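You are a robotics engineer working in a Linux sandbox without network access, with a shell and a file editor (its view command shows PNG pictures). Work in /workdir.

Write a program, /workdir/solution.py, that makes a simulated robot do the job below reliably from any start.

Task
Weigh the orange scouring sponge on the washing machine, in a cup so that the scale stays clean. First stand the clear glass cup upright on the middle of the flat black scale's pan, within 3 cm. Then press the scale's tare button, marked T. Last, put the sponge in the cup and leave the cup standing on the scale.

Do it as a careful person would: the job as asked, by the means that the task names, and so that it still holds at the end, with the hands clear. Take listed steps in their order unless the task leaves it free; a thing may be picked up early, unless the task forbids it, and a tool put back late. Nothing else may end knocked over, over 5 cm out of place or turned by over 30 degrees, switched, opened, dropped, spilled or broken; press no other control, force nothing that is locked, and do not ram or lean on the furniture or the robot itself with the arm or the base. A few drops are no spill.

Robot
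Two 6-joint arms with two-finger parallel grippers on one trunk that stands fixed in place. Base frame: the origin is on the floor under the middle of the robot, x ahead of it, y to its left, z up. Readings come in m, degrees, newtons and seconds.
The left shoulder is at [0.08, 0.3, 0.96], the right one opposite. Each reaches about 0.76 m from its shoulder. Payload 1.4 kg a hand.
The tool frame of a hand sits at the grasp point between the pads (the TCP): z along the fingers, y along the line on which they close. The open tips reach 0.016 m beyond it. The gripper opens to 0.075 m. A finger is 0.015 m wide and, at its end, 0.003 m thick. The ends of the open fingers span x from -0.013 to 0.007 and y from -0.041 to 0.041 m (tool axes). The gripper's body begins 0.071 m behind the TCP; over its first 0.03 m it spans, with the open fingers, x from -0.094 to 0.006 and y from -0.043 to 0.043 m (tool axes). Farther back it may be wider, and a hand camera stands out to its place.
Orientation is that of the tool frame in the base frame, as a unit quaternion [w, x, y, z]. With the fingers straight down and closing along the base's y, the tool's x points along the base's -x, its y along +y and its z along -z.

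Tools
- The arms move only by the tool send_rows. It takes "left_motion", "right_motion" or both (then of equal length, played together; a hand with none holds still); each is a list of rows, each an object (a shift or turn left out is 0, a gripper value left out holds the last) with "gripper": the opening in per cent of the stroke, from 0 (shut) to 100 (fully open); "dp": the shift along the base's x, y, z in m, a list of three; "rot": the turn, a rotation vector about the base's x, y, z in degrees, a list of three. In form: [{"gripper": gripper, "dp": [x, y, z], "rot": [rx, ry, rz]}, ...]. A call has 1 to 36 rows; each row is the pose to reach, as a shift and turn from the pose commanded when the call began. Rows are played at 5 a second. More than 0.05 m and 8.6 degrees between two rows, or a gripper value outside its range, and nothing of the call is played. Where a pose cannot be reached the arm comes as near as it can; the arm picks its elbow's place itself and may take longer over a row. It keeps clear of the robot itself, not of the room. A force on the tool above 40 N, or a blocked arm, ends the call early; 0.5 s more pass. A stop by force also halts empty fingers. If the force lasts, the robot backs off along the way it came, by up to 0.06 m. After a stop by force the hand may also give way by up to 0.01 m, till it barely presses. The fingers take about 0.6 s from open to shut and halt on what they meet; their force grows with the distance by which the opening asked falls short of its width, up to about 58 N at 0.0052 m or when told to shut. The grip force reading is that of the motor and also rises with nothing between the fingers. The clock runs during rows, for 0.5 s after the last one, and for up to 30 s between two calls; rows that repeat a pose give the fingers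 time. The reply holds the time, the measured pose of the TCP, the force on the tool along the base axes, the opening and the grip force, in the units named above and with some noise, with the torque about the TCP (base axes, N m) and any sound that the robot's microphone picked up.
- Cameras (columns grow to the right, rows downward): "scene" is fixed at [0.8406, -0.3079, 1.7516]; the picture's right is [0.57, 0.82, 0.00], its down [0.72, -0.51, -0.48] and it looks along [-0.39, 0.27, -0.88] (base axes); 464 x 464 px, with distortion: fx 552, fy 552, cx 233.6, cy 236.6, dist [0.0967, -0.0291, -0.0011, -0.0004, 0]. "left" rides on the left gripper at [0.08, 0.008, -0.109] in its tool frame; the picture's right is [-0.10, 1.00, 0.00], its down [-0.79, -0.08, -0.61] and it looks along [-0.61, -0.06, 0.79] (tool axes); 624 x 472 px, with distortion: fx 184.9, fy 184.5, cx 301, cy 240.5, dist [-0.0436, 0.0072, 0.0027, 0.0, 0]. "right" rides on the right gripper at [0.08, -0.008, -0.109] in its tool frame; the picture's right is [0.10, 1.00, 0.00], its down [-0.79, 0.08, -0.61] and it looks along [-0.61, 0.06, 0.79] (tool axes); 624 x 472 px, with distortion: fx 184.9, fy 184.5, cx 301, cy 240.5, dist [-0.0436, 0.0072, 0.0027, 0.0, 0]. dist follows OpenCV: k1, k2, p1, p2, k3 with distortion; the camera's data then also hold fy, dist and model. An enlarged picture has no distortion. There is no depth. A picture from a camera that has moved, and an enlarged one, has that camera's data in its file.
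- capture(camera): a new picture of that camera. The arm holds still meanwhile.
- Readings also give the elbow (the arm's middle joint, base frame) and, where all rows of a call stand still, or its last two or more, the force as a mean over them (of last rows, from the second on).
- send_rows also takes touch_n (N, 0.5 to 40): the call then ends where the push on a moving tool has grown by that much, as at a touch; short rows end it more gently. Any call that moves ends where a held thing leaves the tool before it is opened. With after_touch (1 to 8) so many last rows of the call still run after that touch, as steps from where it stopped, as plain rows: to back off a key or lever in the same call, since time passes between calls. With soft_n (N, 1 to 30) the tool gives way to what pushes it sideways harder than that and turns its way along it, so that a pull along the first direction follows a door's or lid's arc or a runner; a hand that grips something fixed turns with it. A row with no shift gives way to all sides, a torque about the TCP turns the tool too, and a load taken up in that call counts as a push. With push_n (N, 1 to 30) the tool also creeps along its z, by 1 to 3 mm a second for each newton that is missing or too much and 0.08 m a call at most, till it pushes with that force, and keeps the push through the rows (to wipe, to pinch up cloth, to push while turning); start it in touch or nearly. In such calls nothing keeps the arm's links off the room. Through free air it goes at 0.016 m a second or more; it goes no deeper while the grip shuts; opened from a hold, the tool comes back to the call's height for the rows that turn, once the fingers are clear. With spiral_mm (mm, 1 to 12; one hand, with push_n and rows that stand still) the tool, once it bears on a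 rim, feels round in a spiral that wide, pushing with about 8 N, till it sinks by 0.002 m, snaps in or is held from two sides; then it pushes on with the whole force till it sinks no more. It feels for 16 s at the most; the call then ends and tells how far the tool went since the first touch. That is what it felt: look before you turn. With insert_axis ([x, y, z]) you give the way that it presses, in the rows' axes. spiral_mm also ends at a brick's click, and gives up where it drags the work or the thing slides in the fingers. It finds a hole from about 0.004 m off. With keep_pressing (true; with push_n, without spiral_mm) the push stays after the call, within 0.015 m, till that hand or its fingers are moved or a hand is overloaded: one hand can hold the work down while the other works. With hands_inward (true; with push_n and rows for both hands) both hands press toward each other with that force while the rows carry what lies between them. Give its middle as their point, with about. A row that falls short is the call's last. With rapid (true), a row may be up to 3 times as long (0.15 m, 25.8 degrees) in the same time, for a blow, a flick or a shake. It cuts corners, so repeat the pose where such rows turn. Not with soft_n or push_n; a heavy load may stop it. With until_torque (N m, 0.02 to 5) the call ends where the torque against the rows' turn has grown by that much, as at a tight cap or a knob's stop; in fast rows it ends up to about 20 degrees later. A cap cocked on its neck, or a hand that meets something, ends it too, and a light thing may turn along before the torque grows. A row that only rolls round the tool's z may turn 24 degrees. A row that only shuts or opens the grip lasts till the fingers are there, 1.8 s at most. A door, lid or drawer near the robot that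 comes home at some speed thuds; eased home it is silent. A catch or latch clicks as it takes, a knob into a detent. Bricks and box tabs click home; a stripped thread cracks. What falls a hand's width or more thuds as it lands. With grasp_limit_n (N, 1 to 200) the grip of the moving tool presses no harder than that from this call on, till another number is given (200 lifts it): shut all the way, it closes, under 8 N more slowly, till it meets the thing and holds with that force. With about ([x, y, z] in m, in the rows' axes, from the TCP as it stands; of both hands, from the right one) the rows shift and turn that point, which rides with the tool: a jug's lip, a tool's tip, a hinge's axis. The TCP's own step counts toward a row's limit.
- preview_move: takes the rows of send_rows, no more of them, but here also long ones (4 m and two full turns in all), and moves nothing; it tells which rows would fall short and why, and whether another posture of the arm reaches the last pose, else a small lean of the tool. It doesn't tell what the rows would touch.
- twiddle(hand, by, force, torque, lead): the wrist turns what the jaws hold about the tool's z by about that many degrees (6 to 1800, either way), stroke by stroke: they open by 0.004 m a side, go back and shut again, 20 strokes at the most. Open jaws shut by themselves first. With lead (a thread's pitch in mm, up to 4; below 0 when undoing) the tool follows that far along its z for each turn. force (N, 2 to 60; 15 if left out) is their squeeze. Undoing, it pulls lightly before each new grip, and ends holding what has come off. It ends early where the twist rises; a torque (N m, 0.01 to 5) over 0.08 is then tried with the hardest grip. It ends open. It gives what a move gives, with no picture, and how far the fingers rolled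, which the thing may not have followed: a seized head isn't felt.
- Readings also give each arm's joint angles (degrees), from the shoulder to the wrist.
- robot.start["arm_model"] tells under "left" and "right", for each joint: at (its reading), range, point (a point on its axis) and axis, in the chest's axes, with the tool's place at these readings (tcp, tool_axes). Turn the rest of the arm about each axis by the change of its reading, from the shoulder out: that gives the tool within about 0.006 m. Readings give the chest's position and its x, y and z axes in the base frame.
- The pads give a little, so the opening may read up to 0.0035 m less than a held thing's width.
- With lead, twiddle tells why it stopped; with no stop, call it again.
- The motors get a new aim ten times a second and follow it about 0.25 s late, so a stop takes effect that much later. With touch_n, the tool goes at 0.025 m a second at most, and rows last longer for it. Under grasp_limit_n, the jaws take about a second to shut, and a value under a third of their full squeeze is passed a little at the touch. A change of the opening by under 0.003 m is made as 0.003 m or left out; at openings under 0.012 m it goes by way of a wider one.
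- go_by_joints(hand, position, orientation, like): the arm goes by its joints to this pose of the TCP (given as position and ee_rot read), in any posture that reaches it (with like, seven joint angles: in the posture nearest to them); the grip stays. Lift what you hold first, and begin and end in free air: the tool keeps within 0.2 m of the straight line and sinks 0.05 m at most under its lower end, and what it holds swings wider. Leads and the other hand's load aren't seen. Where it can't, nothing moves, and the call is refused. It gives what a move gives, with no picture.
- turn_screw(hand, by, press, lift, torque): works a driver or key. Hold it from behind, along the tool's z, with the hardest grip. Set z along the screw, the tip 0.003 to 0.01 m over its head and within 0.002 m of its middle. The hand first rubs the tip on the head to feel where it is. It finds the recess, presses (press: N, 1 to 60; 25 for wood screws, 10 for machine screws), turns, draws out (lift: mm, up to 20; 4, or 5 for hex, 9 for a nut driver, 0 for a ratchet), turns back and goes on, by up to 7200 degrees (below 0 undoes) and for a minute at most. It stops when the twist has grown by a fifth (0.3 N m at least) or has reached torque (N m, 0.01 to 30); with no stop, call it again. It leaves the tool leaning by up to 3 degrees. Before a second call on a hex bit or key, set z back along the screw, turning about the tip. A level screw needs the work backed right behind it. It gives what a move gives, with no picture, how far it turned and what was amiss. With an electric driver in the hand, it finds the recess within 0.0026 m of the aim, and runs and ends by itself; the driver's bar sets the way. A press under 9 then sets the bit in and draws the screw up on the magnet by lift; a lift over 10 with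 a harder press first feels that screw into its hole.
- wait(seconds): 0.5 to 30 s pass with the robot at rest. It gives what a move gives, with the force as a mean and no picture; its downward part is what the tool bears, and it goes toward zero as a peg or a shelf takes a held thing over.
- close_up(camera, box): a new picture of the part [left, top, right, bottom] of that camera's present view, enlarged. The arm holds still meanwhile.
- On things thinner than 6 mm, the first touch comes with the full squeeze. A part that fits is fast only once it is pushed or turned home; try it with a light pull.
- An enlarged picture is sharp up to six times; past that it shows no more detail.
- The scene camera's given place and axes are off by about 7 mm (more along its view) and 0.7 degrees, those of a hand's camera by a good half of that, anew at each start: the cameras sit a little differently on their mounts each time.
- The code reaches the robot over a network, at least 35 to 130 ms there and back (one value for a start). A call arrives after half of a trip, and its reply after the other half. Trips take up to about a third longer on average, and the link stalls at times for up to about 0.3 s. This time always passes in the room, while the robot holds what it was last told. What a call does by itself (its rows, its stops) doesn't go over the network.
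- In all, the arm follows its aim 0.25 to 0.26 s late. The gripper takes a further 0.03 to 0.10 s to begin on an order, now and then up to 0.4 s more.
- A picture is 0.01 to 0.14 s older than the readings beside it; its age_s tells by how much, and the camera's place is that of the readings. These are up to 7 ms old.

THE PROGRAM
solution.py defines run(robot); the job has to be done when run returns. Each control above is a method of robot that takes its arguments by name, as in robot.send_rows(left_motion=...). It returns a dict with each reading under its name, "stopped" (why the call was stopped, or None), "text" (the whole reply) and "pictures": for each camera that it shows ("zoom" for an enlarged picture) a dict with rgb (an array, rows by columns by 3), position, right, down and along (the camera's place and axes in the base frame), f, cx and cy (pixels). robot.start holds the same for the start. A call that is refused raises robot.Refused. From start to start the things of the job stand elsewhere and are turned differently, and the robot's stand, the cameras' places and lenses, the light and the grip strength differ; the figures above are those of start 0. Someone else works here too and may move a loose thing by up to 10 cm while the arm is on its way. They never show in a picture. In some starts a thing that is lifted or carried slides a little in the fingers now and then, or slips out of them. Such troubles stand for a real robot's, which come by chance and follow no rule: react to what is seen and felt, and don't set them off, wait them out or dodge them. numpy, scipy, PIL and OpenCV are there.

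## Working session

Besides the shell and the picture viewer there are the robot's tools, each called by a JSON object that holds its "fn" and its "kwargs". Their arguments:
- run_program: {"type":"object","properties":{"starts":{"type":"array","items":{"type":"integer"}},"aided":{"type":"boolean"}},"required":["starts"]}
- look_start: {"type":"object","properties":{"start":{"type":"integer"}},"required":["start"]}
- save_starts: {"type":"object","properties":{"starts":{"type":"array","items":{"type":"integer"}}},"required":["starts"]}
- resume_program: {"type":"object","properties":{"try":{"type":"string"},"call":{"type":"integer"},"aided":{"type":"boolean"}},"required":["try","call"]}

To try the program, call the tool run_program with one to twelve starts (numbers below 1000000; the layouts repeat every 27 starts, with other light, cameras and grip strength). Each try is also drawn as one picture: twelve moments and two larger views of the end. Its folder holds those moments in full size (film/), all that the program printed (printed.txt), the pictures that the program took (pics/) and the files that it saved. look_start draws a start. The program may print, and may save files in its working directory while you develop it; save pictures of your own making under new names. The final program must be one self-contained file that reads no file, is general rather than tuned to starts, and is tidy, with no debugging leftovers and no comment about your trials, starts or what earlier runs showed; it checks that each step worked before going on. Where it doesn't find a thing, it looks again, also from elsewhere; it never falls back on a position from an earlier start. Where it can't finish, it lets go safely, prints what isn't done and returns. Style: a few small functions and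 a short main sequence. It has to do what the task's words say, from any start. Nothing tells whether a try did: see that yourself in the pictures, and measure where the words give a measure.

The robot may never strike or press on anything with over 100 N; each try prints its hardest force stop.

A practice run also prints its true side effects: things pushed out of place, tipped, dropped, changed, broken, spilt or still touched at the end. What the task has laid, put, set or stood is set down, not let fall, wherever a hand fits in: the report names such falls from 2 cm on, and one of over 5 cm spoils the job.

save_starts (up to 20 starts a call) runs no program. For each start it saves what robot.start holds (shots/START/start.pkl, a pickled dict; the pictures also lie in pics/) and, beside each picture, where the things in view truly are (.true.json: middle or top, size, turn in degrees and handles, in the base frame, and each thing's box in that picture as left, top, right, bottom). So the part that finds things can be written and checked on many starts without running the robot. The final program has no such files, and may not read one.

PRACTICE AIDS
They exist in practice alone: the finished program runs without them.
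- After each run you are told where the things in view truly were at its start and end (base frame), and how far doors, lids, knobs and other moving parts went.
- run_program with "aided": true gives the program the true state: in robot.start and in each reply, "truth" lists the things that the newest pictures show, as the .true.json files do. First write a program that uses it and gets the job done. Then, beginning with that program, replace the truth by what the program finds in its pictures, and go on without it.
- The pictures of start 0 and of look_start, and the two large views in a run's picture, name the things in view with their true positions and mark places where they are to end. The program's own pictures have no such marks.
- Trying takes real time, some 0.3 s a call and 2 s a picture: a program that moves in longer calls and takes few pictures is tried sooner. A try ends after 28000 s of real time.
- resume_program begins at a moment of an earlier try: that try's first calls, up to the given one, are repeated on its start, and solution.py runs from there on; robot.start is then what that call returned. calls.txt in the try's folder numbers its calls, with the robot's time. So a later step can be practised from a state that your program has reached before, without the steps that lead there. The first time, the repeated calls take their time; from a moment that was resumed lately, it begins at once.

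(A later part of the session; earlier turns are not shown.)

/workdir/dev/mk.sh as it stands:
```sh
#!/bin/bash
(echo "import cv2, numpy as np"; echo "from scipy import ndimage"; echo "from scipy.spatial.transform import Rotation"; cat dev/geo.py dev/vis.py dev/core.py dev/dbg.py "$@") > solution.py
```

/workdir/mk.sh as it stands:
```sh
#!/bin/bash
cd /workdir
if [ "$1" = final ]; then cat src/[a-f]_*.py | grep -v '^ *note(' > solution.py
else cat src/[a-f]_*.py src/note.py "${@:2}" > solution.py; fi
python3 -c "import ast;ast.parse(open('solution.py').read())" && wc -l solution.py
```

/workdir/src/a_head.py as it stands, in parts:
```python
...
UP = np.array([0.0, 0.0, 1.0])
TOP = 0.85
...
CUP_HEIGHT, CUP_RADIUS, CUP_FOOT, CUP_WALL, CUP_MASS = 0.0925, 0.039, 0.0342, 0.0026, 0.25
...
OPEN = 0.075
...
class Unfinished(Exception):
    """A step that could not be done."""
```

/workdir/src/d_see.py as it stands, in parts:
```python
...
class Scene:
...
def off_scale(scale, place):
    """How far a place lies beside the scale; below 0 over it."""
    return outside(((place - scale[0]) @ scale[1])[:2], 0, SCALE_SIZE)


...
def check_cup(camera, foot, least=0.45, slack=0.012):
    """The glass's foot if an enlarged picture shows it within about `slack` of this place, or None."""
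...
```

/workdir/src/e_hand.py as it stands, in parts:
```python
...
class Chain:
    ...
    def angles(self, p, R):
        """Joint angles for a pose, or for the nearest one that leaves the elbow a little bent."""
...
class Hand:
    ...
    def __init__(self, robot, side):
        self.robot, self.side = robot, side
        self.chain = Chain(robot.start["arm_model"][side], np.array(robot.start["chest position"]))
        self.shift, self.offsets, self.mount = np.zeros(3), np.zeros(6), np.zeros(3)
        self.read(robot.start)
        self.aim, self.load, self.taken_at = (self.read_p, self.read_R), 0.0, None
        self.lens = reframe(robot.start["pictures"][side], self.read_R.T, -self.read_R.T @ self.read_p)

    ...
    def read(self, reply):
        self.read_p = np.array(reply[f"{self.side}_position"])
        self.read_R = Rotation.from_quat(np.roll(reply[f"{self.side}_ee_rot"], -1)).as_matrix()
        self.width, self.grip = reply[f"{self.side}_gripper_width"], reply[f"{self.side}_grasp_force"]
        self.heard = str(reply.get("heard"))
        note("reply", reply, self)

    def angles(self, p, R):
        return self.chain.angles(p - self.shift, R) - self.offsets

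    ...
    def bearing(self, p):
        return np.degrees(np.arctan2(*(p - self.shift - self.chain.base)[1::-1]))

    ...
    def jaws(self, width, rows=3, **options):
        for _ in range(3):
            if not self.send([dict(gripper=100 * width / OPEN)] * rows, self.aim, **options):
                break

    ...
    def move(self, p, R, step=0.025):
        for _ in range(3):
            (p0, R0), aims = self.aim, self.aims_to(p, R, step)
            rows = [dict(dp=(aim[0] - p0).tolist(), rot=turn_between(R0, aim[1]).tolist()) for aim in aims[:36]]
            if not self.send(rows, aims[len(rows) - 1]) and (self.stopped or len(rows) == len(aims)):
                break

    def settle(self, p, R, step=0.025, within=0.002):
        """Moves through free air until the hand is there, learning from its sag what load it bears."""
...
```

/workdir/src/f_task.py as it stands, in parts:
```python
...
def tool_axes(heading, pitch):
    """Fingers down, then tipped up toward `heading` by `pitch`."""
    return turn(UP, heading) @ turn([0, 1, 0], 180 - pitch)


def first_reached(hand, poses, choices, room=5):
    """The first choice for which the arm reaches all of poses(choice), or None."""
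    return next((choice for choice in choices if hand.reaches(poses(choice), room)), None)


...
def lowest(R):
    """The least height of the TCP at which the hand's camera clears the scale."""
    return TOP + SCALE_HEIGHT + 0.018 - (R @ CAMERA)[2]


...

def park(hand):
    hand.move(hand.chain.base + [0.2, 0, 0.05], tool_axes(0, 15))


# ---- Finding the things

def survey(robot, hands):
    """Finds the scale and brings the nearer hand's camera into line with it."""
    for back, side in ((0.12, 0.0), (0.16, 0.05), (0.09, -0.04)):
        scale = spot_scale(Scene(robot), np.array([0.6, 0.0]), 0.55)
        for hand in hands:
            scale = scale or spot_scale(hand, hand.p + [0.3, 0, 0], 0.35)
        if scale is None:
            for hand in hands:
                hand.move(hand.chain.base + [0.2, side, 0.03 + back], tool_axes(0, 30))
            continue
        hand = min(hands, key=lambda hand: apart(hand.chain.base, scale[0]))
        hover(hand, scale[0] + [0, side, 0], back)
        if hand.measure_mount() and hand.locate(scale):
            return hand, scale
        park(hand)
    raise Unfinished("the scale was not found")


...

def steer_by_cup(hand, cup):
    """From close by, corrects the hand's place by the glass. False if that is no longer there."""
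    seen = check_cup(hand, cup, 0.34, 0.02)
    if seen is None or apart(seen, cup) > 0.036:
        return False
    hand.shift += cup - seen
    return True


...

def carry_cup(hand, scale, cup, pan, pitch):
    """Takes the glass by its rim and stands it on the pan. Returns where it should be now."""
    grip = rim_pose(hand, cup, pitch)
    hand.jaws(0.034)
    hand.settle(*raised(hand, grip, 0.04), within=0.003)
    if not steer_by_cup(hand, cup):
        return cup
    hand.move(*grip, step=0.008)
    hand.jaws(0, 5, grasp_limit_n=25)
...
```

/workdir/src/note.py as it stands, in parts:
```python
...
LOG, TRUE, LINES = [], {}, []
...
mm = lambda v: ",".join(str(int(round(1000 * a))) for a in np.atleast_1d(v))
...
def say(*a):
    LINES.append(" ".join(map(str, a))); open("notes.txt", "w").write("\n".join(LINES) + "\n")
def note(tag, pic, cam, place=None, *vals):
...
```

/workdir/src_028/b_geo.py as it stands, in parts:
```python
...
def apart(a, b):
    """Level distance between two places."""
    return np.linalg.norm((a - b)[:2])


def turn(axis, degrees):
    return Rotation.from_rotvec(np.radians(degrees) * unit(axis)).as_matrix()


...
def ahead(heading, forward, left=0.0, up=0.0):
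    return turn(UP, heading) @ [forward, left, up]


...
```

View /workdir/dev/m.png

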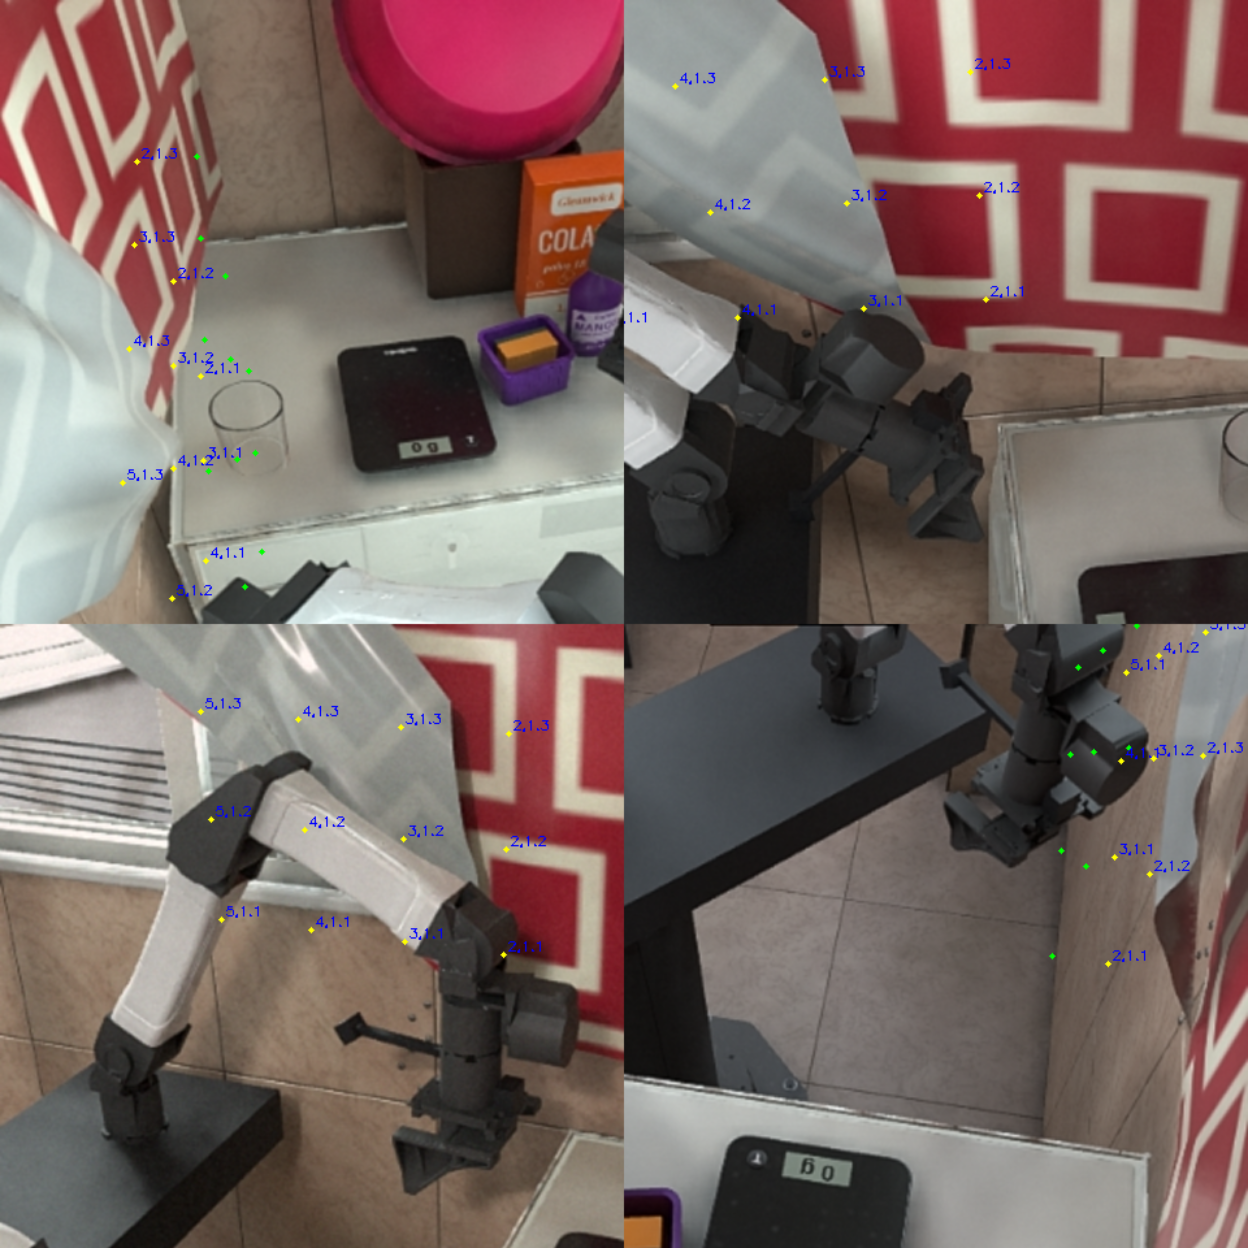

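```bash
cd /workdir && python3 - <<'E'
import re
f='src/f_task.py'; s=open(f).read()
s=s.replace('''def park(hand):
    hand.move(hand.chain.base + [0.2, 0, 0.05], tool_axes(0, 15))
''','''def park(hand):
    hand.move(hand.chain.base + ahead(hand.rest, 0.2, 0, 0.05), tool_axes(hand.rest, 15))


def unfold(hand):
    """Parks the arm. One that begins folded up has something over it, and swings inward before it rises."""
    q = hand.angles(hand.p, hand.R)
    if q[2] > 135:
        hand.rest = q[0] = -30 * np.sign(hand.chain.base[1])
        hand.move(*hand.chain.pose(q))
    park(hand)
''')
s=s.replace('''        for hand in hands:
            park(hand)
        hand, scale = survey''','''        for hand in hands:
            unfold(hand)
        hand, scale = survey''')
s=s.replace("hand.move(hand.chain.base + [0.2, side, 0.03 + back], tool_axes(0, 30))","hand.move(hand.chain.base + ahead(hand.rest, 0.2, side, 0.03 + back), tool_axes(hand.rest, 30))")
a=s.index('def steer_by_cup'); b=s.index('def carry_cup')
s=s[:a]+'''def steer_by_cup(hand, cup, slack=0.024):
    """From close by, corrects the hand's place by the glass. False if that is no longer there."""
    seen = check_cup(hand, cup, 0.3, slack)
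    seen = None if seen is None else check_cup(hand, seen, 0.37, 0.006)
    if seen is None or apart(seen, cup) > 0.036:
        return False
    hand.shift += cup - seen
    return True


def draw_nearer(hand, scale, cup):
    """Draws a glass that is too far for a grip on its rim toward the robot, lightly between the fingertips."""
    heading = hand.bearing(cup)

    def pose(pitch, back, up=0.0):
        R = tool_axes(heading, pitch)
        return np.r_[cup[:2], max(TOP + 0.07, lowest(R) - 0.003)] + ahead(heading, -back, 0, up), R

    def pinched():
        """Closes in by steps, each checked against the glass, till the fingertips meet it."""
        for back, up, slack in ((0.07, 0.065, 0.024), (0.06, 0.025, 0.015), (0.055, 0, 0.012), (0.042, 0, 0.009)):
            hand.settle(*pose(pitch, back, up), step=0.015, within=0.003)
            if not steer_by_cup(hand, cup, slack):
                return False
        for back in np.arange(0.033, 0.014, -0.003):
            hand.jaws(OPEN)
            hand.settle(*pose(pitch, back), step=0.005)
            if not steer_by_cup(hand, cup, 0.009):
                return False
            hand.settle(*pose(pitch, back), step=0.005)
            hand.jaws(0.071, 5, grasp_limit_n=3)
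            note("drag", None, hand, pose(pitch, back)[0], pitch, back)
            if hand.grip > 2 and hand.width > 0.0725:
                return True
    pitch = first_reached(hand, lambda pitch: [pose(pitch, 0.015)], range(60, 76)) or 76
    hand.jaws(OPEN)
    if pinched():
        pulls = [ahead(heading + side, -0.045) for side in sorted(range(-75, 76, 5), key=abs)]
        pull = max(pulls, key=lambda pull: min(off_scale(scale, cup + pull), CUP_FOOT + 0.02))
        hand.move(hand.p + pull + 0.003 * UP, pose(pitch, 0)[1], step=0.004)
        note("drag2", None, hand, pose(pitch, 0)[0], pitch)
        cup = cup + pull
    hand.jaws(OPEN)
    hand.move(hand.p + ahead(heading, -0.035, 0, 0.04), hand.R)
    return cup


'''+s[b:]
open(f,'w').write(s)
f='src/e_hand.py'; s=open(f).read()
s=s.replace("self.aim, self.load, self.taken_at = (self.read_p, self.read_R), 0.0, None","self.aim, self.load, self.rest, self.taken_at = (self.read_p, self.read_R), 0.0, 0.0, None")
open(f,'w').write(s)
E
bash mk.sh dbg
```

```text
971 solution.py
```

{"fn": "run_program", "kwargs": {"starts": [10,26,0,17], "aided": true}}

```text
start 10: the program ran to its end; ended at 57 s after 92 calls; force stops 0; side effects: none; picture: runs/031_start10/film.png
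truly, at the start (base frame, m): tumbler middle [0.584, 0.273, 0.896], turned 127.0 degrees; kitchen scale pan top [0.528, 0.12, 0.868], turned -90.0 degrees; kitchen scale tare button middle [0.424, 0.065, 0.869], slid to -0.0 (shut 0.0, open 0.002); scouring sponge middle [0.534, -0.027, 0.884]; tumbler top [0.584, 0.273, 0.862], turned 127.0 degrees; detergent drawer middle [0.407, 0.303, 0.767], slid to -0.0 (shut 0.0, open 0.13); washing machine start button middle [0.353, -0.145, 0.776], slid to -0.0 (shut 0.0, open 0.004); washing machine programme dial middle [0.349, 0.105, 0.768], turned to 0.0 degrees (shut 0.0, open 300.0); hand soap bottle middle [0.58, -0.128, 0.922], turned -90.0 degrees; kitchen scale middle [0.51, 0.12, 0.859], turned -90.0 degrees; hand soap pump middle [0.58, -0.146, 1.025], slid to -0.0 (shut 0.0, open 0.013); soap basket middle [0.535, -0.028, 0.88], turned -78.0 degrees; washing powder box middle [0.667, -0.122, 0.956], turned -90.0 degrees
truly, at the end (base frame, m): tumbler middle [0.584, 0.273, 0.896], turned 127.0 degrees; kitchen scale pan top [0.528, 0.12, 0.868], turned -90.0 degrees; kitchen scale tare button middle [0.424, 0.065, 0.869], slid to -0.0 (shut 0.0, open 0.002); scouring sponge middle [0.534, -0.027, 0.884]; tumbler top [0.584, 0.273, 0.862], turned 127.0 degrees; detergent drawer middle [0.407, 0.303, 0.767], slid to -0.0 (shut 0.0, open 0.13); washing machine programme dial middle [0.349, 0.105, 0.768], turned to 0.0 degrees (shut 0.0, open 300.0); kitchen scale middle [0.51, 0.12, 0.859], turned -90.0 degrees; washing machine start button middle [0.353, -0.145, 0.776], slid to -0.0 (shut 0.0, open 0.004); hand soap pump middle [0.58, -0.146, 1.025], slid to -0.0 (shut 0.0, open 0.013); hand soap bottle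 middle [0.58, -0.128, 0.922], turned -90.0 degrees; soap basket middle [0.535, -0.028, 0.88], turned -78.0 degrees; washing machine door middle [0.346, 0.104, 0.455], turned to -0.0 degrees (shut 0.0, open 92.0); washing powder box middle [0.667, -0.122, 0.956], turned -90.0 degrees
truly, parts that move: kitchen scale tare button slides from 0 (shut) to 2 (open) mm: -0 at the start, -0 to -0 on the way, -0 at the end; detergent drawer slides from 0 (shut) to 130 (open) mm: -0 at the start, -0 to -0 on the way, -0 at the end; washing machine start button slides from 0 (shut) to 4 (open) mm: -0 at the start, -0 to -0 on the way, -0 at the end; washing machine programme dial turns from 0 (shut) to 300 (open) degrees: 0 at the start, 0 to 0 on the way, 0 at the end; hand soap pump slides from 0 (shut) to 13 (open) mm: -0 at the start, -0 to -0 on the way, -0 at the end; washing machine door turns from 0 (shut) to 92 (open) degrees: -0 at the start, -0 to -0 on the way, -0 at the end
Not done: the glass is not to be seen standing upright

start 26: the program ran to its end; ended at 1196 s after 1053 calls; force stops 0; side effects: none; picture: runs/031_start26/film.png
truly, at the start (base frame, m): tumbler middle [0.78, -0.04, 0.896], turned 105.0 degrees; kitchen scale pan top [0.6, -0.147, 0.868], turned -135.0 degrees; kitchen scale tare button middle [0.487, -0.112, 0.869], slid to -0.0 (shut 0.0, open 0.002); scouring sponge middle [0.5, -0.255, 0.884]; tumbler top [0.78, -0.04, 0.862], turned 105.0 degrees; hand soap bottle middle [0.461, -0.359, 0.922], turned -135.0 degrees; soap basket middle [0.5, -0.257, 0.88], turned -123.0 degrees; hand soap pump middle [0.448, -0.372, 1.025], slid to -0.0 (shut 0.0, open 0.013); washing powder box middle [0.527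, -0.416, 0.956], turned -135.0 degrees; kitchen scale middle [0.587, -0.134, 0.859], turned -135.0 degrees; washing machine programme dial middle [0.463, -0.031, 0.768], turned to 0.0 degrees (shut 0.0, open 300.0); rag box middle [0.693, -0.46, 0.951], turned -135.0 degrees; detergent drawer middle [0.644, 0.068, 0.767], slid to -0.0 (shut 0.0, open 0.13)
truly, at the end (base frame, m): tumbler middle [0.815, -0.04, 0.896], turned 89.0 degrees; kitchen scale pan top [0.599, -0.147, 0.868], turned -135.0 degrees; kitchen scale tare button middle [0.487, -0.113, 0.869], slid to -0.0 (shut 0.0, open 0.002); scouring sponge middle [0.5, -0.255, 0.884]; tumbler top [0.815, -0.04, 0.862], turned 89.0 degrees; hand soap pump middle [0.448, -0.372, 1.025], slid to -0.0 (shut 0.0, open 0.013); hand soap bottle middle [0.461, -0.359, 0.922], turned -135.0 degrees; washing machine start button middle [0.288, -0.211, 0.776], slid to -0.0 (shut 0.0, open 0.004); soap basket middle [0.5, -0.257, 0.88], turned -123.0 degrees; washing powder box middle [0.527, -0.416, 0.956], turned -135.0 degrees; kitchen scale middle [0.587, -0.134, 0.859], turned -135.0 degrees; washing machine programme dial middle [0.463, -0.031, 0.768], turned to 0.0 degrees (shut 0.0, open 300.0)
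truly, parts that move: kitchen scale tare button slides from 0 (shut) to 2 (open) mm: -0 at the start, -0 to -0 on the way, -0 at the end; hand soap pump slides from 0 (shut) to 13 (open) mm: -0 at the start, -0 to -0 on the way, -0 at the end; washing machine programme dial turns from 0 (shut) to 300 (open) degrees: 0 at the start, 0 to 0 on the way, 0 at the end; detergent drawer slides from 0 (shut) to 130 (open) mm: -0 at the start, -0 to -0 on the way, -0 at the end; washing machine start button slides from 0 (shut) to 4 (open) mm: -0 at the start, -0 to -0 on the way, -0 at the end
Not done: the glass does not stand on the middle of the pan

start 0: the program ran to its end; ended at 1269 s after 1068 calls; force stops 0; side effects: none; picture: runs/031_start0/film.png
truly, at the start (base frame, m): tumbler middle [0.768, -0.049, 0.896], turned -52.0 degrees; kitchen scale pan top [0.6, -0.147, 0.868], turned -135.0 degrees; kitchen scale tare button middle [0.487, -0.112, 0.869], slid to -0.0 (shut 0.0, open 0.002); scouring sponge middle [0.5, -0.255, 0.884]; tumbler top [0.768, -0.049, 0.862], turned -52.0 degrees; hand soap bottle middle [0.461, -0.359, 0.922], turned -135.0 degrees; soap basket middle [0.5, -0.257, 0.88], turned -123.0 degrees; hand soap pump middle [0.448, -0.372, 1.025], slid to -0.0 (shut 0.0, open 0.013); washing powder box middle [0.527, -0.416, 0.956], turned -135.0 degrees; kitchen scale middle [0.587, -0.134, 0.859], turned -135.0 degrees; washing machine programme dial middle [0.463, -0.031, 0.768], turned to 0.0 degrees (shut 0.0, open 300.0); rag box middle [0.693, -0.46, 0.951], turned -135.0 degrees; detergent drawer middle [0.644, 0.068, 0.767], slid to -0.0 (shut 0.0, open 0.13)
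truly, at the end (base frame, m): tumbler middle [0.804, -0.046, 0.896], turned -57.0 degrees; kitchen scale pan top [0.599, -0.147, 0.868], turned -135.0 degrees; kitchen scale tare button middle [0.487, -0.113, 0.869], slid to -0.0 (shut 0.0, open 0.002); scouring sponge middle [0.5, -0.255, 0.884]; tumbler top [0.804, -0.046, 0.862], turned -57.0 degrees; hand soap pump middle [0.448, -0.372, 1.025], slid to -0.0 (shut 0.0, open 0.013); hand soap bottle middle [0.461, -0.359, 0.922], turned -135.0 degrees; washing machine start button middle [0.288, -0.211, 0.776], slid to -0.0 (shut 0.0, open 0.004); soap basket middle [0.5, -0.257, 0.88], turned -123.0 degrees; washing powder box middle [0.527, -0.416, 0.956], turned -135.0 degrees; kitchen scale middle [0.587, -0.135, 0.859], turned -135.0 degrees; washing machine programme dial middle [0.463, -0.031, 0.768], turned to 0.0 degrees (shut 0.0, open 300.0)
truly, parts that move: kitchen scale tare button slides from 0 (shut) to 2 (open) mm: -0 at the start, -0 to -0 on the way, -0 at the end; hand soap pump slides from 0 (shut) to 13 (open) mm: -0 at the start, -0 to -0 on the way, -0 at the end; washing machine programme dial turns from 0 (shut) to 300 (open) degrees: 0 at the start, 0 to 0 on the way, 0 at the end; detergent drawer slides from 0 (shut) to 130 (open) mm: -0 at the start, -0 to -0 on the way, -0 at the end; washing machine start button slides from 0 (shut) to 4 (open) mm: -0 at the start, -0 to -0 on the way, -0 at the end
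Not done: the glass does not stand on the middle of the pan

start 17: the program ran to its end; ended at 258 s after 195 calls; force stops 0; side effects: none; picture: runs/031_start17/film.png
truly, at the start (base frame, m): tumbler middle [0.759, 0.02, 0.896], turned -12.0 degrees; kitchen scale pan top [0.6, -0.147, 0.868], turned -135.0 degrees; kitchen scale tare button middle [0.487, -0.112, 0.869], slid to -0.0 (shut 0.0, open 0.002); scouring sponge middle [0.5, -0.255, 0.884]; tumbler top [0.759, 0.02, 0.862], turned -12.0 degrees; hand soap bottle middle [0.461, -0.359, 0.922], turned -135.0 degrees; soap basket middle [0.5, -0.257, 0.88], turned -123.0 degrees; hand soap pump middle [0.448, -0.372, 1.025], slid to -0.0 (shut 0.0, open 0.013); washing powder box middle [0.527, -0.416, 0.956], turned -135.0 degrees; kitchen scale middle [0.587, -0.134, 0.859], turned -135.0 degrees; washing machine programme dial middle [0.463, -0.031, 0.768], turned to 0.0 degrees (shut 0.0, open 300.0); rag box middle [0.693, -0.46, 0.951], turned -135.0 degrees; detergent drawer middle [0.644, 0.068, 0.767], slid to -0.0 (shut 0.0, open 0.13)
truly, at the end (base frame, m): tumbler middle [0.604, -0.147, 0.914], turned -36.0 degrees; kitchen scale pan top [0.599, -0.147, 0.868], turned -135.0 degrees; kitchen scale tare button middle [0.487, -0.113, 0.869], slid to -0.0 (shut 0.0, open 0.002); scouring sponge middle [0.604, -0.146, 0.926]; tumbler top [0.604, -0.147, 0.88], turned -36.0 degrees; hand soap pump middle [0.448, -0.372, 1.025], slid to -0.0 (shut 0.0, open 0.013); hand soap bottle middle [0.461, -0.359, 0.922], turned -135.0 degrees; washing machine start button middle [0.288, -0.211, 0.776], slid to -0.0 (shut 0.0, open 0.004); soap basket middle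 [0.501, -0.257, 0.88], turned -123.0 degrees; washing powder box middle [0.527, -0.416, 0.956], turned -135.0 degrees; kitchen scale middle [0.587, -0.135, 0.859], turned -135.0 degrees; washing machine programme dial middle [0.463, -0.031, 0.768], turned to 0.0 degrees (shut 0.0, open 300.0)
truly, parts that move: kitchen scale tare button slides from 0 (shut) to 2 (open) mm: -0 at the start, -0 to 2 on the way, -0 at the end; hand soap pump slides from 0 (shut) to 13 (open) mm: -0 at the start, -0 to -0 on the way, -0 at the end; washing machine programme dial turns from 0 (shut) to 300 (open) degrees: 0 at the start, 0 to 0 on the way, 0 at the end; detergent drawer slides from 0 (shut) to 130 (open) mm: -0 at the start, -0 to -0 on the way, -0 at the end; washing machine door turns from 0 (shut) to 92 (open) degrees: -0 at the start, -0 to -0 on the way, -0 at the end; washing machine start button slides from 0 (shut) to 4 (open) mm: -0 at the start, -0 to -0 on the way, -0 at the end
Done: the sponge is in the glass on the tared scale.
```

```bash
cd /workdir; cat runs/031_start10/notes.txt | head -60; cut -c1-150 runs/031_start10/trace.txt | head -24
```

```text
   ! 2.5 stopped in row 10 (left hand): the arm was blocked (forearm on somethi None w 75
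   ! 3.7 stopped in row 3 (left hand): the arm was blocked (forearm on somethin None w 75
scale S 0.58 0.92 at 499,131,868
   ! 8.5 stopped in row 3 (left hand): the arm was blocked (forearm on somethin None w 75
mount H 1.0 9.76 1.98 -3.41
locate H 0.77 162.0 -2.35 19.04 14.74 -3.3 2.05 5.22
cups S 0.6 0.59 0.46
cup S 0.67 152.0 at 572,282,855 err -12,9,5 tilt 0
   ! 12.3 stopped in row 3 (left hand): the arm was blocked; the commanded pose  None w 75
locate H 0.78 162.0 2.27 15.44 0.35 0.26 0.52 0.14
cup H 0.17 152.0 at 572,274,863 err -12,1,13 tilt 0
cups H 0.22 0.21 0.18
cup H 0.27 152.0 at 545,369,864 err -39,96,14 tilt 0
cup H 0.27 152.0 at 536,365,863 err -48,92,13 tilt 0
cup H 0.27 152.0 at 513,356,863 err -71,83,13 tilt 0
cup H 0.23 152.0 at 480,340,853 err -104,67,3 tilt 0
cup H 0.16 152.0 at 591,212,864 err 7,-61,14 tilt 0
cup H 0.21 152.0 at 572,350,863 err -12,77,13 tilt 0
   ! 16.4 stopped in row 3 (left hand): the arm was blocked (forearm on somethin None w 75
cups S 0.6 0.59 0.46
cup S 0.68 152.0 at 573,284,852 err -11,11,2 tilt 0
   ! 19.9 stopped in row 3 (left hand): the arm was blocked; the commanded pose  None w 75
locate H 0.73 162.0 -2.27 21.58 0.28 0.19 1.07 1.02
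cup H 0.2 152.0 at 562,291,863 err -22,18,13 tilt 0
cups H 0.24 0.23 0.2
cup H 0.27 152.0 at 545,342,862 err -39,69,12 tilt 0
cup H 0.26 152.0 at 545,342,863 err -39,69,13 tilt 0
cup H 0.25 152.0 at 480,313,853 err -104,40,3 tilt 0
cup H 0.22 152.0 at 556,217,863 err -28,-56,13 tilt 0
cup H 0.18 152.0 at 449,211,854 err -135,-62,4 tilt 0
cup H 0.21 152.0 at 550,297,863 err -34,24,13 tilt 0
   ! 24.1 stopped in row 3 (left hand): the arm was blocked; the commanded pose  None w 75
locate H 0.73 162.0 -9.27 -3.37 -0.13 -0.03 0.26 6.01
cups H 0.29 0.28 0.25
cup H 0.2 152.0 at 410,122,865 err -174,-151,15 tilt 0
cup H 0.26 152.0 at 492,294,855 err -92,21,5 tilt 0
cup H 0.21 152.0 at 438,99,884 err -146,-174,34 tilt 0
cup H 0.24 152.0 at 527,302,863 err -57,29,13 tilt 0
cup H 0.24 152.0 at 403,76,882 err -181,-197,32 tilt 0
cup H 0.16 152.0 at 441,99,872 err -143,-174,22 tilt 0
   ! 30.4 stopped in row 3 (left hand): the arm was blocked (forearm on somethin None w 75
cups S 0.6 0.59 0.46
cup S 0.68 152.0 at 573,284,852 err -11,11,2 tilt 0
   ! 33.8 stopped in row 3 (left hand): the arm was blocked; the commanded pose  None w 75
locate H 0.66 162.0 -1.48 15.73 0.76 0.11 0.85 0.77
cup H 0.24 152.0 at 574,294,863 err -10,21,13 tilt 0
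cups H 0.25 0.22 0.21
cup H 0.25 152.0 at 523,282,863 err -61,9,13 tilt 0
cup H 0.25 152.0 at 566,292,863 err -18,19,13 tilt 0
cup H 0.25 152.0 at 512,278,854 err -72,5,4 tilt 0
cup H 0.25 152.0 at 608,301,863 err 24,28,13 tilt 0
cup H 0.2 152.0 at 495,209,864 err -89,-64,14 tilt 0
cup H 0.19 152.0 at 498,209,864 err -86,-64,14 tilt 0
   ! 38.1 stopped in row 3 (left hand): the arm was blocked (forearm on somethin None w 75
locate H 0.7 162.0 -1.78 4.76 0.46 0.18 0.73 0.76
cups H 0.34 0.29 0.27
cup H 0.18 152.0 at 381,124,859 err -203,-149,9 tilt 0
cup H 0.18 152.0 at 419,99,865 err -165,-174,15 tilt 0
cup H 0.2 152.0 at 486,83,864 err -98,-190,14 tilt 0
cup H 0.19 152.0 at 484,85,864 err -100,-188,14 tilt 0
0 t2.5 p 286,198,892 p-aim -24,-101,4 load 0 dq [-24.2  -2.6   0.6   0.7   0.3  -0.3] q [-24. -47. 157.  10.   0.  -0.] J [24.4, -46.5, 0.0, 170.9, -3
1 t3.7 p 282,203,885 p-aim -5,5,-7 load 0 dq [ 0.5 -0.1 -0.2  2.6  0.2  0.5] q [-24. -47. 157.  13.   0.   0.] J [23.9, -46.5, 0.0, 170.6, -0.8, 90.4,
2 t6.5 p 258,-301,1008 p-aim -135,0,123 load 0 dq [  0.1 -46.2  20.1  10.9  -0.3   0.2] q [ -0. -19. 100.  85.   0.  -0.] J [-0.1, -19.4, 0.0, 113.4, 
3 t8.5 p 281,206,884 p-aim -1,2,-2 load 0 dq [ 0.6  0.3 -0.3  1.  -0.4  0. ] q [-23. -46. 157.  14.   0.   0.] J [23.3, -46.2, 0.0, 170.3, 0.1, 90.1, 
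8 t12.3 p 284,191,868 p-aim 3,4,0 load 0 dq [ 1.6  1.2 -0.7  0.3 -0.8  0.2] q [-22. -45. 156.  14.  -1.   0.] J [21.7, -44.9, 0.0, 169.5, 0.3, 89.3, -
18 t16.4 p 276,179,862 p-aim -6,3,-5 load 0 dq [ 0.   0.2 -0.5  2.7  0.2  0. ] q [-22. -45. 155.  17.  -1.   0.] J [21.6, -44.9, 0.0, 169.2, 3.0, 89.4
21 t19.9 p 281,184,863 p-aim 5,5,2 load 0 dq [ 2.   1.5 -1.1  0.3 -0.7  0.3] q [-20. -43. 154.  17.  -1.   1.] J [19.6, -43.3, 0.0, 167.9, 3.3, 88.6, 
31 t24.1 p 282,166,861 p-aim -1,4,-2 load 0 dq [ 0.9  0.4 -0.3  0.9 -0.1  0. ] q [-19. -43. 154.  18.  -1.   1.] J [18.8, -43.0, 0.0, 167.7, 4.4, 88.6
40 t30.4 p 286,172,857 p-aim -6,3,-3 load 0 dq [ 0.  -0.2 -0.6  3.   0.2 -0. ] q [-19. -43. 153.  21.  -1.   1.] J [18.7, -43.1, 0.0, 167.1, 7.4, 88.8
43 t33.8 p 288,175,857 p-aim 1,3,-1 load 0 dq [ 1.2  0.8 -0.6  0.6 -0.5  0.2] q [-18. -42. 153.  22.  -2.   1.] J [17.5, -42.5, 0.0, 166.6, 7.9, 88.3,
53 t38.1 p 287,164,855 p-aim -3,4,-1 load 0 dq [ 1.5  0.4 -0.9  2.2 -1.1  0.2] q [-16. -42. 152.  24.  -3.   1.] J [16.1, -41.8, 0.0, 165.6, 10.1, 87.
62 t43.0 p 285,162,853 p-aim -5,3,-1 load 0 dq [ 0.1 -0.3 -0.7  2.7  0.2  0. ] q [-16. -42. 151.  27.  -3.   1.] J [15.9, -42.2, 0.0, 164.9, 12.7, 87.
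65 t46.6 p 288,167,854 p-aim 3,5,1 load 0 dq [ 2.   1.2 -0.9  0.4 -0.8  0.5] q [-14. -41. 150.  27.  -3.   2.] J [14.0, -41.0, 0.0, 164.0, 13.2, 86.8,
75 t50.9 p 287,163,851 p-aim -3,2,-2 load 0 dq [-0.1  0.  -0.2  1.3  0.7 -0.3] q [-14. -41. 150.  28.  -3.   1.] J [13.9, -40.9, 0.0, 163.8, 14.4, 87.
84 t55.9 p 281,156,847 p-aim -9,4,-3 load 0 dq [ 0.3 -0.1 -0.7  3.5  0.2  0.3] q [-14. -41. 149.  32.  -2.   2.] J [13.5, -41.1, 0.0, 163.2, 17.9, 87.
85 t57.3 p 260,-300,1010 p-aim -1,0,0 load 0 dq [-0.1 -0.1  0.1  0.   0.   0.1] q [ -0. -20.  99.  85.   0.   0.] J [-0.1, -19.4, 0.0, 113.1, 71.5, 90
```

```bash
cd /workdir && head -70 runs/031_start26/notes.txt; echo; head -60 runs/031_start0/notes.txt
```

```text
scale S 0.48 0.73 at 583,-132,868
mount H 0.94 -1.63 -5.17 -0.55
locate H 0.77 162.0 6.59 3.68 3.88 2.89 -1.87 -2.07
cups S 0.72 0.34 0.33
cup S 0.59 152.0 at 781,-38,862 err 1,2,12 tilt 0
locate H 0.97 76.0 1.77 -1.05 4.88 -0.65 -0.75 -0.1
cup H 0.61 152.0 at 774,-36,852 err -6,4,2 tilt 0
cup H 0.59 152.0 at 777,-43,851 err -3,-3,1 tilt 0
cup H 0.6 152.0 at 777,-44,851 err -3,-4,1 tilt 0
cup H 0.52 152.0 at 771,-34,854 err -9,6,4 tilt 0
cup H 0.55 152.0 at 770,-34,854 err -10,6,4 tilt 0
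cup H 0.44 152.0 at 774,-35,853 err -6,5,3 tilt 0
cup H 0.44 152.0 at 774,-34,853 err -6,6,3 tilt 0
cup H 0.49 152.0 at 775,-37,852 err -5,3,2 tilt 0
cup H 0.47 152.0 at 775,-37,852 err -5,3,2 tilt 0
cup H 0.5 152.0 at 774,-36,852 err -6,4,2 tilt 0
cup H 0.49 152.0 at 774,-36,852 err -6,4,2 tilt 0
drag H 74.0 0.03 off 0,0,-3 w 72 g 0.1 F [-2. -0. -0.] L 15
cup H 0.5 152.0 at 774,-36,852 err -6,4,2 tilt 0
cup H 0.47 152.0 at 774,-36,853 err -6,4,3 tilt 0
drag H 74.0 0.03 off 0,1,-2 w 69 g 0.0 F [3. 1. 1.] L 9
cup H 0.48 152.0 at 779,-32,854 err -3,7,4 tilt 0
cup H 0.47 152.0 at 779,-32,853 err -3,7,3 tilt 0
drag H 74.0 0.03 off -1,2,-3 w 72 g 0.1 F [-4. -2. -0.] L 16
cup H 0.48 152.0 at 779,-31,855 err -7,10,5 tilt 0
cup H 0.48 152.0 at 779,-30,854 err -7,11,4 tilt 0
drag H 74.0 0.02 off -1,2,-4 w 73 g 3.9 F [-4. -2. -0.] L -1
   ! 80.0 stopped in row 6 (right hand): the held thing left the tool; the comma None w 69
drag2 H 74.0 off -67,-23,-4 w 69 g 0.0 F [-6. -3. -0.] L -1
locate H 0.95 74.0 -7.25 2.94 -3.79 -0.24 -0.11 0.41
cup H 0.18 152.0 at 741,-48,842 err -44,-6,-8 tilt 0
cups H 0.47 0.35 0.26
cup H 0.63 152.0 at 778,-38,854 err -7,4,4 tilt 0
cup H 0.57 152.0 at 778,-48,852 err -7,-6,2 tilt 0
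cup H 0.6 150.0 at 778,-48,852 err -7,-6,2 tilt 0
cup H 0.48 152.0 at 779,-42,856 err -6,0,6 tilt 0
cup H 0.53 152.0 at 779,-40,856 err -6,2,6 tilt 0
cup H 0.47 152.0 at 777,-36,854 err -8,6,4 tilt 0
cup H 0.46 152.0 at 777,-36,854 err -8,6,4 tilt 0
cup H 0.48 152.0 at 777,-37,855 err -8,5,5 tilt 0
cup H 0.48 152.0 at 777,-37,855 err -8,5,5 tilt 0
cup H 0.5 152.0 at 778,-38,855 err -7,4,5 tilt 0
cup H 0.49 152.0 at 778,-38,854 err -7,4,4 tilt 0
drag H 76.0 0.03 off 0,0,-1 w 72 g 0.0 F [-3. -1.  0.] L -32
cup H 0.49 152.0 at 780,-36,856 err -5,6,6 tilt 0
cup H 0.48 152.0 at 780,-37,855 err -5,5,5 tilt 0
drag H 76.0 0.03 off 0,0,1 w 73 g 5.0 F [-3. -1. -1.] L -32
   ! 120.0 stopped in row 4 (right hand): the held thing left the tool; the comma None w 72
drag2 H 76.0 off -72,-26,-4 w 72 g 0.0 F [2. 1. 0.] L -32
locate H 0.97 76.0 -3.48 1.64 -1.25 0.05 0.23 -0.57
cup H 0.2 152.0 at 731,-51,868 err -53,-9,18 tilt 0
cups H 0.46 0.4 0.22
cup H 0.61 152.0 at 778,-38,853 err -6,4,3 tilt 0
cup H 0.59 152.0 at 783,-42,852 err -1,0,2 tilt 0
cup H 0.61 152.0 at 780,-41,853 err -4,1,3 tilt 0
cup H 0.5 152.0 at 777,-43,854 err -7,-1,4 tilt 0
cup H 0.55 152.0 at 777,-43,855 err -7,-1,5 tilt 0
cup H 0.46 152.0 at 777,-35,854 err -7,7,4 tilt 0
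cup H 0.43 152.0 at 778,-36,853 err -6,6,3 tilt 0
cup H 0.48 152.0 at 778,-38,853 err -6,4,3 tilt 0
cup H 0.46 152.0 at 778,-38,853 err -6,4,3 tilt 0
cup H 0.49 152.0 at 778,-36,853 err -6,6,3 tilt 0
cup H 0.48 152.0 at 778,-37,853 err -6,5,3 tilt 0
drag H 75.0 0.03 off 0,0,-1 w 72 g 0.0 F [ 4.  1. -0.] L -18
cup H 0.5 152.0 at 780,-35,854 err -4,7,4 tilt 0
cup H 0.49 152.0 at 780,-35,853 err -4,7,3 tilt 0
drag H 75.0 0.03 off -1,0,0 w 70 g 4.2 F [1. 1. 1.] L -32
cup H 0.49 152.0 at 780,-35,854 err -7,7,4 tilt 0
cup H 0.47 152.0 at 780,-35,853 err -7,7,3 tilt 0
drag H 75.0 0.03 off 0,0,0 w 72 g 4.3 F [6. 2. 1.] L -10

scale S 0.57 0.91 at 589,-131,868
mount H 0.99 -2.72 0.92 3.29
locate H 0.87 162.0 1.96 -2.31 -1.33 -2.25 0.1 0.79
cups S 0.76 0.42 0.42
cup S 0.69 152.0 at 772,-49,862 err 4,0,12 tilt 0
locate H 0.94 87.0 -1.68 2.45 2.6 -0.07 -0.36 -0.31
cup H 0.64 152.0 at 769,-46,853 err 1,3,3 tilt 0
cup H 0.64 152.0 at 771,-44,853 err 3,5,3 tilt 0
cup H 0.66 152.0 at 771,-44,853 err 3,5,3 tilt 0
cup H 0.57 152.0 at 766,-48,855 err -2,1,5 tilt 0
cup H 0.58 152.0 at 766,-48,855 err -2,1,5 tilt 0
cup H 0.51 152.0 at 777,-43,857 err 9,6,7 tilt 0
cup H 0.49 152.0 at 777,-43,857 err 9,6,7 tilt 0
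cup H 0.57 152.0 at 760,-49,850 err -8,1,0 tilt 0
cup H 0.57 152.0 at 760,-49,850 err -8,1,0 tilt 0
cup H 0.55 152.0 at 769,-46,854 err 1,4,4 tilt 0
cup H 0.53 152.0 at 769,-47,854 err 1,3,4 tilt 0
drag H 72.0 0.03 off 0,0,0 w 70 g 3.4 F [-7. -2. -0.] L 14
cup H 0.52 152.0 at 769,-47,853 err 0,3,3 tilt 0
cup H 0.53 152.0 at 769,-47,853 err 0,3,3 tilt 0
drag H 72.0 0.03 off 0,0,1 w 72 g 3.9 F [2. 0. 2.] L -9
cup H 0.55 152.0 at 772,-46,853 err 2,3,3 tilt 0
cup H 0.55 152.0 at 772,-46,853 err 2,3,3 tilt 0
drag H 72.0 0.03 off -1,0,-1 w 71 g 4.5 F [2. 1. 1.] L -23
cup H 0.54 152.0 at 774,-44,854 err -2,3,4 tilt 0
cup H 0.55 152.0 at 774,-44,854 err -2,3,4 tilt 0
drag H 72.0 0.02 off -2,0,0 w 73 g 5.6 F [-7. -3. -1.] L -6
   ! 65.4 stopped in row 5 (right hand): the held thing left the tool; the comma None w 72
drag2 H 72.0 off -67,-23,-1 w 72 g 0.0 F [-3. -1. -2.] L -6
locate H 0.89 89.0 -8.66 -2.44 -3.11 -0.05 0.04 -0.1
cup H 0.19 152.0 at 721,-59,855 err -59,-13,5 tilt 0
cups H 0.48 0.47 0.38
cup H 0.64 152.0 at 781,-42,853 err 1,4,3 tilt 0
cup H 0.65 152.0 at 783,-39,854 err 3,7,4 tilt 0
cup H 0.66 152.0 at 780,-40,855 err 0,6,5 tilt 0
cup H 0.54 152.0 at 782,-44,855 err 2,2,5 tilt 0
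cup H 0.55 152.0 at 781,-43,854 err 1,3,4 tilt 0
cup H 0.51 152.0 at 781,-43,854 err 1,3,4 tilt 0
cup H 0.52 152.0 at 781,-43,854 err 1,3,4 tilt 0
cup H 0.55 152.0 at 781,-43,853 err 1,3,3 tilt 0
cup H 0.54 152.0 at 781,-43,853 err 1,3,3 tilt 0
cup H 0.55 152.0 at 781,-41,853 err 1,5,3 tilt 0
cup H 0.55 152.0 at 781,-42,853 err 1,4,3 tilt 0
drag H 76.0 0.03 off 0,0,1 w 73 g 4.1 F [ 0. -0. -1.] L -6
   ! 95.8 stopped in row 4 (right hand): the held thing left the tool; the comma None w 72
drag2 H 76.0 off -73,-27,3 w 72 g 0.0 F [-4. -1. -1.] L -6
locate H 0.95 82.0 -0.43 -0.67 -2.37 0.02 -0.04 -0.13
cup H 0.19 152.0 at 745,-50,841 err -35,-5,-9 tilt 0
cups H 0.51 0.41 0.2
cup H 0.64 152.0 at 779,-43,855 err -1,2,5 tilt 0
cup H 0.66 152.0 at 781,-40,854 err 1,5,4 tilt 0
cup H 0.68 152.0 at 781,-39,854 err 1,6,4 tilt 0
cup H 0.56 152.0 at 777,-44,856 err -3,1,6 tilt 0
cup H 0.56 152.0 at 777,-44,856 err -3,1,6 tilt 0
cup H 0.51 152.0 at 779,-43,855 err -1,2,5 tilt 0
cup H 0.51 152.0 at 778,-41,855 err -2,4,5 tilt 0
cup H 0.51 152.0 at 782,-42,854 err 2,3,4 tilt 0
cup H 0.52 152.0 at 780,-44,854 err 0,1,4 tilt 0
cup H 0.52 152.0 at 779,-44,855 err -1,1,5 tilt 0
cup H 0.53 152.0 at 779,-43,855 err -1,2,5 tilt 0
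```

```bash
cd /workdir
grep -n "drag" runs/031_start17/notes.txt; cat > dev/e16.py <<'E'


def draw_nearer(hand, scale, cup):
    heading = hand.bearing(cup); A = turn(UP, heading)
    def true():
        Scene(hand.robot); return np.array(TRUE["tumbler"]["centre"])
    def pose(pitch, back, up=0.0):
        R = tool_axes(heading, pitch)
        return np.r_[cup[:2], max(TOP + 0.06, lowest(R) - 0.003)] + ahead(heading, -back, 0, up), R
    least = first_reached(hand, lambda pitch: [pose(pitch, 0.02)], range(60, 76), 3) or 76
    hand.jaws(OPEN)
    for back, up, slack in ((0.07, 0.065, 0.024), (0.06, 0.025, 0.015)):
        hand.settle(*pose(least, back, up), step=0.015, within=0.003); steer_by_cup(hand, cup, slack)
    t0 = true(); c0 = cup.copy()
    for more, limit in ((0, 3), (0, 8), (0, 15), (4, 8), (4, 3), (0, 5), (0, 8), (0, 3)):
        pitch = least + more
        ta = true(); cup = c0 + (ta - t0) * [1, 1, 0]
        for back in (0.045, 0.033):
            hand.settle(*pose(pitch, back), step=0.008); steer_by_cup(hand, cup, 0.009)
        hand.settle(*pose(pitch, 0.031), step=0.004)
        hand.move(*pose(pitch, 0.021), step=0.003)
        tb = true(); at = hand.p - cup; q = hand.chain.angles(hand.read_p, hand.read_R)[2]
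        hand.jaws(0.071, 5, grasp_limit_n=3); w1, g1 = hand.width, hand.grip
        if limit > 3: hand.jaws(0.071, 3, grasp_limit_n=limit)
        w2, g2 = hand.width, hand.grip; tc = true(); p = hand.p
        hand.move(p + ahead(heading, -0.018), pose(pitch, 0)[1], step=0.003)
        td = true(); w3, g3 = hand.width, hand.grip; pulled = hand.p - p; tilt = TRUE["tumbler"]["tilt"]
        hand.move(hand.p + ahead(heading, max(0, (A.T @ (t0 - td))[0])), pose(pitch, 0)[1], step=0.004)
        say("TRIAL pitch", pitch, "limit", limit, "elbow", round(q), "tcp", mm(A.T @ at), "pushed", mm(A.T @ (tb - ta)), "w", round(w1, 4), g1, round(w2, 4), g2, "ejected", mm(A.T @ (tc - tb)),
            "pull", mm(A.T @ pulled), "came", mm(A.T @ (td - tc)), "tilt", tilt, "w", round(w3, 4), g3, "yaw", TRUE["tumbler"]["yaw"], "net", mm(A.T @ (ta - t0)))
        hand.jaws(OPEN); hand.move(hand.p + ahead(heading, -0.025), pose(pitch, 0)[1], step=0.008)
    hand.move(hand.p + ahead(heading, -0.035, 0, 0.04), hand.R)
    raise Unfinished("experiment")
E
bash mk.sh dbg dev/e16.py
```

```text
18:drag H 76.0 0.03 off 0,0,1 w 72 g 6.4 F [-1. -0.  0.] L -11
21:drag H 76.0 0.03 off 0,0,1 w 73 g 5.7 F [-3. -2.  0.] L -27
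22:drag2 H 76.0 off -68,-32,0 w 73 g 1.4 F [ 3.  2. -1.] L -27
40:drag H 65.0 0.03 off 1,1,-1 w 72 g 0.1 F [-2. -1. -1.] L 57
43:drag H 65.0 0.03 off 0,0,-1 w 72 g 0.1 F [-6. -2. -1.] L 3
46:drag H 65.0 0.03 off -1,0,-2 w 72 g 0.1 F [4. 2. 1.] L -14
49:drag H 65.0 0.02 off -1,0,-1 w 74 g 6.0 F [1. 1. 0.] L -14
50:drag2 H 65.0 off -62,-33,-2 w 74 g 5.6 F [ 5.  2. -1.] L -14
1004 solution.py
```

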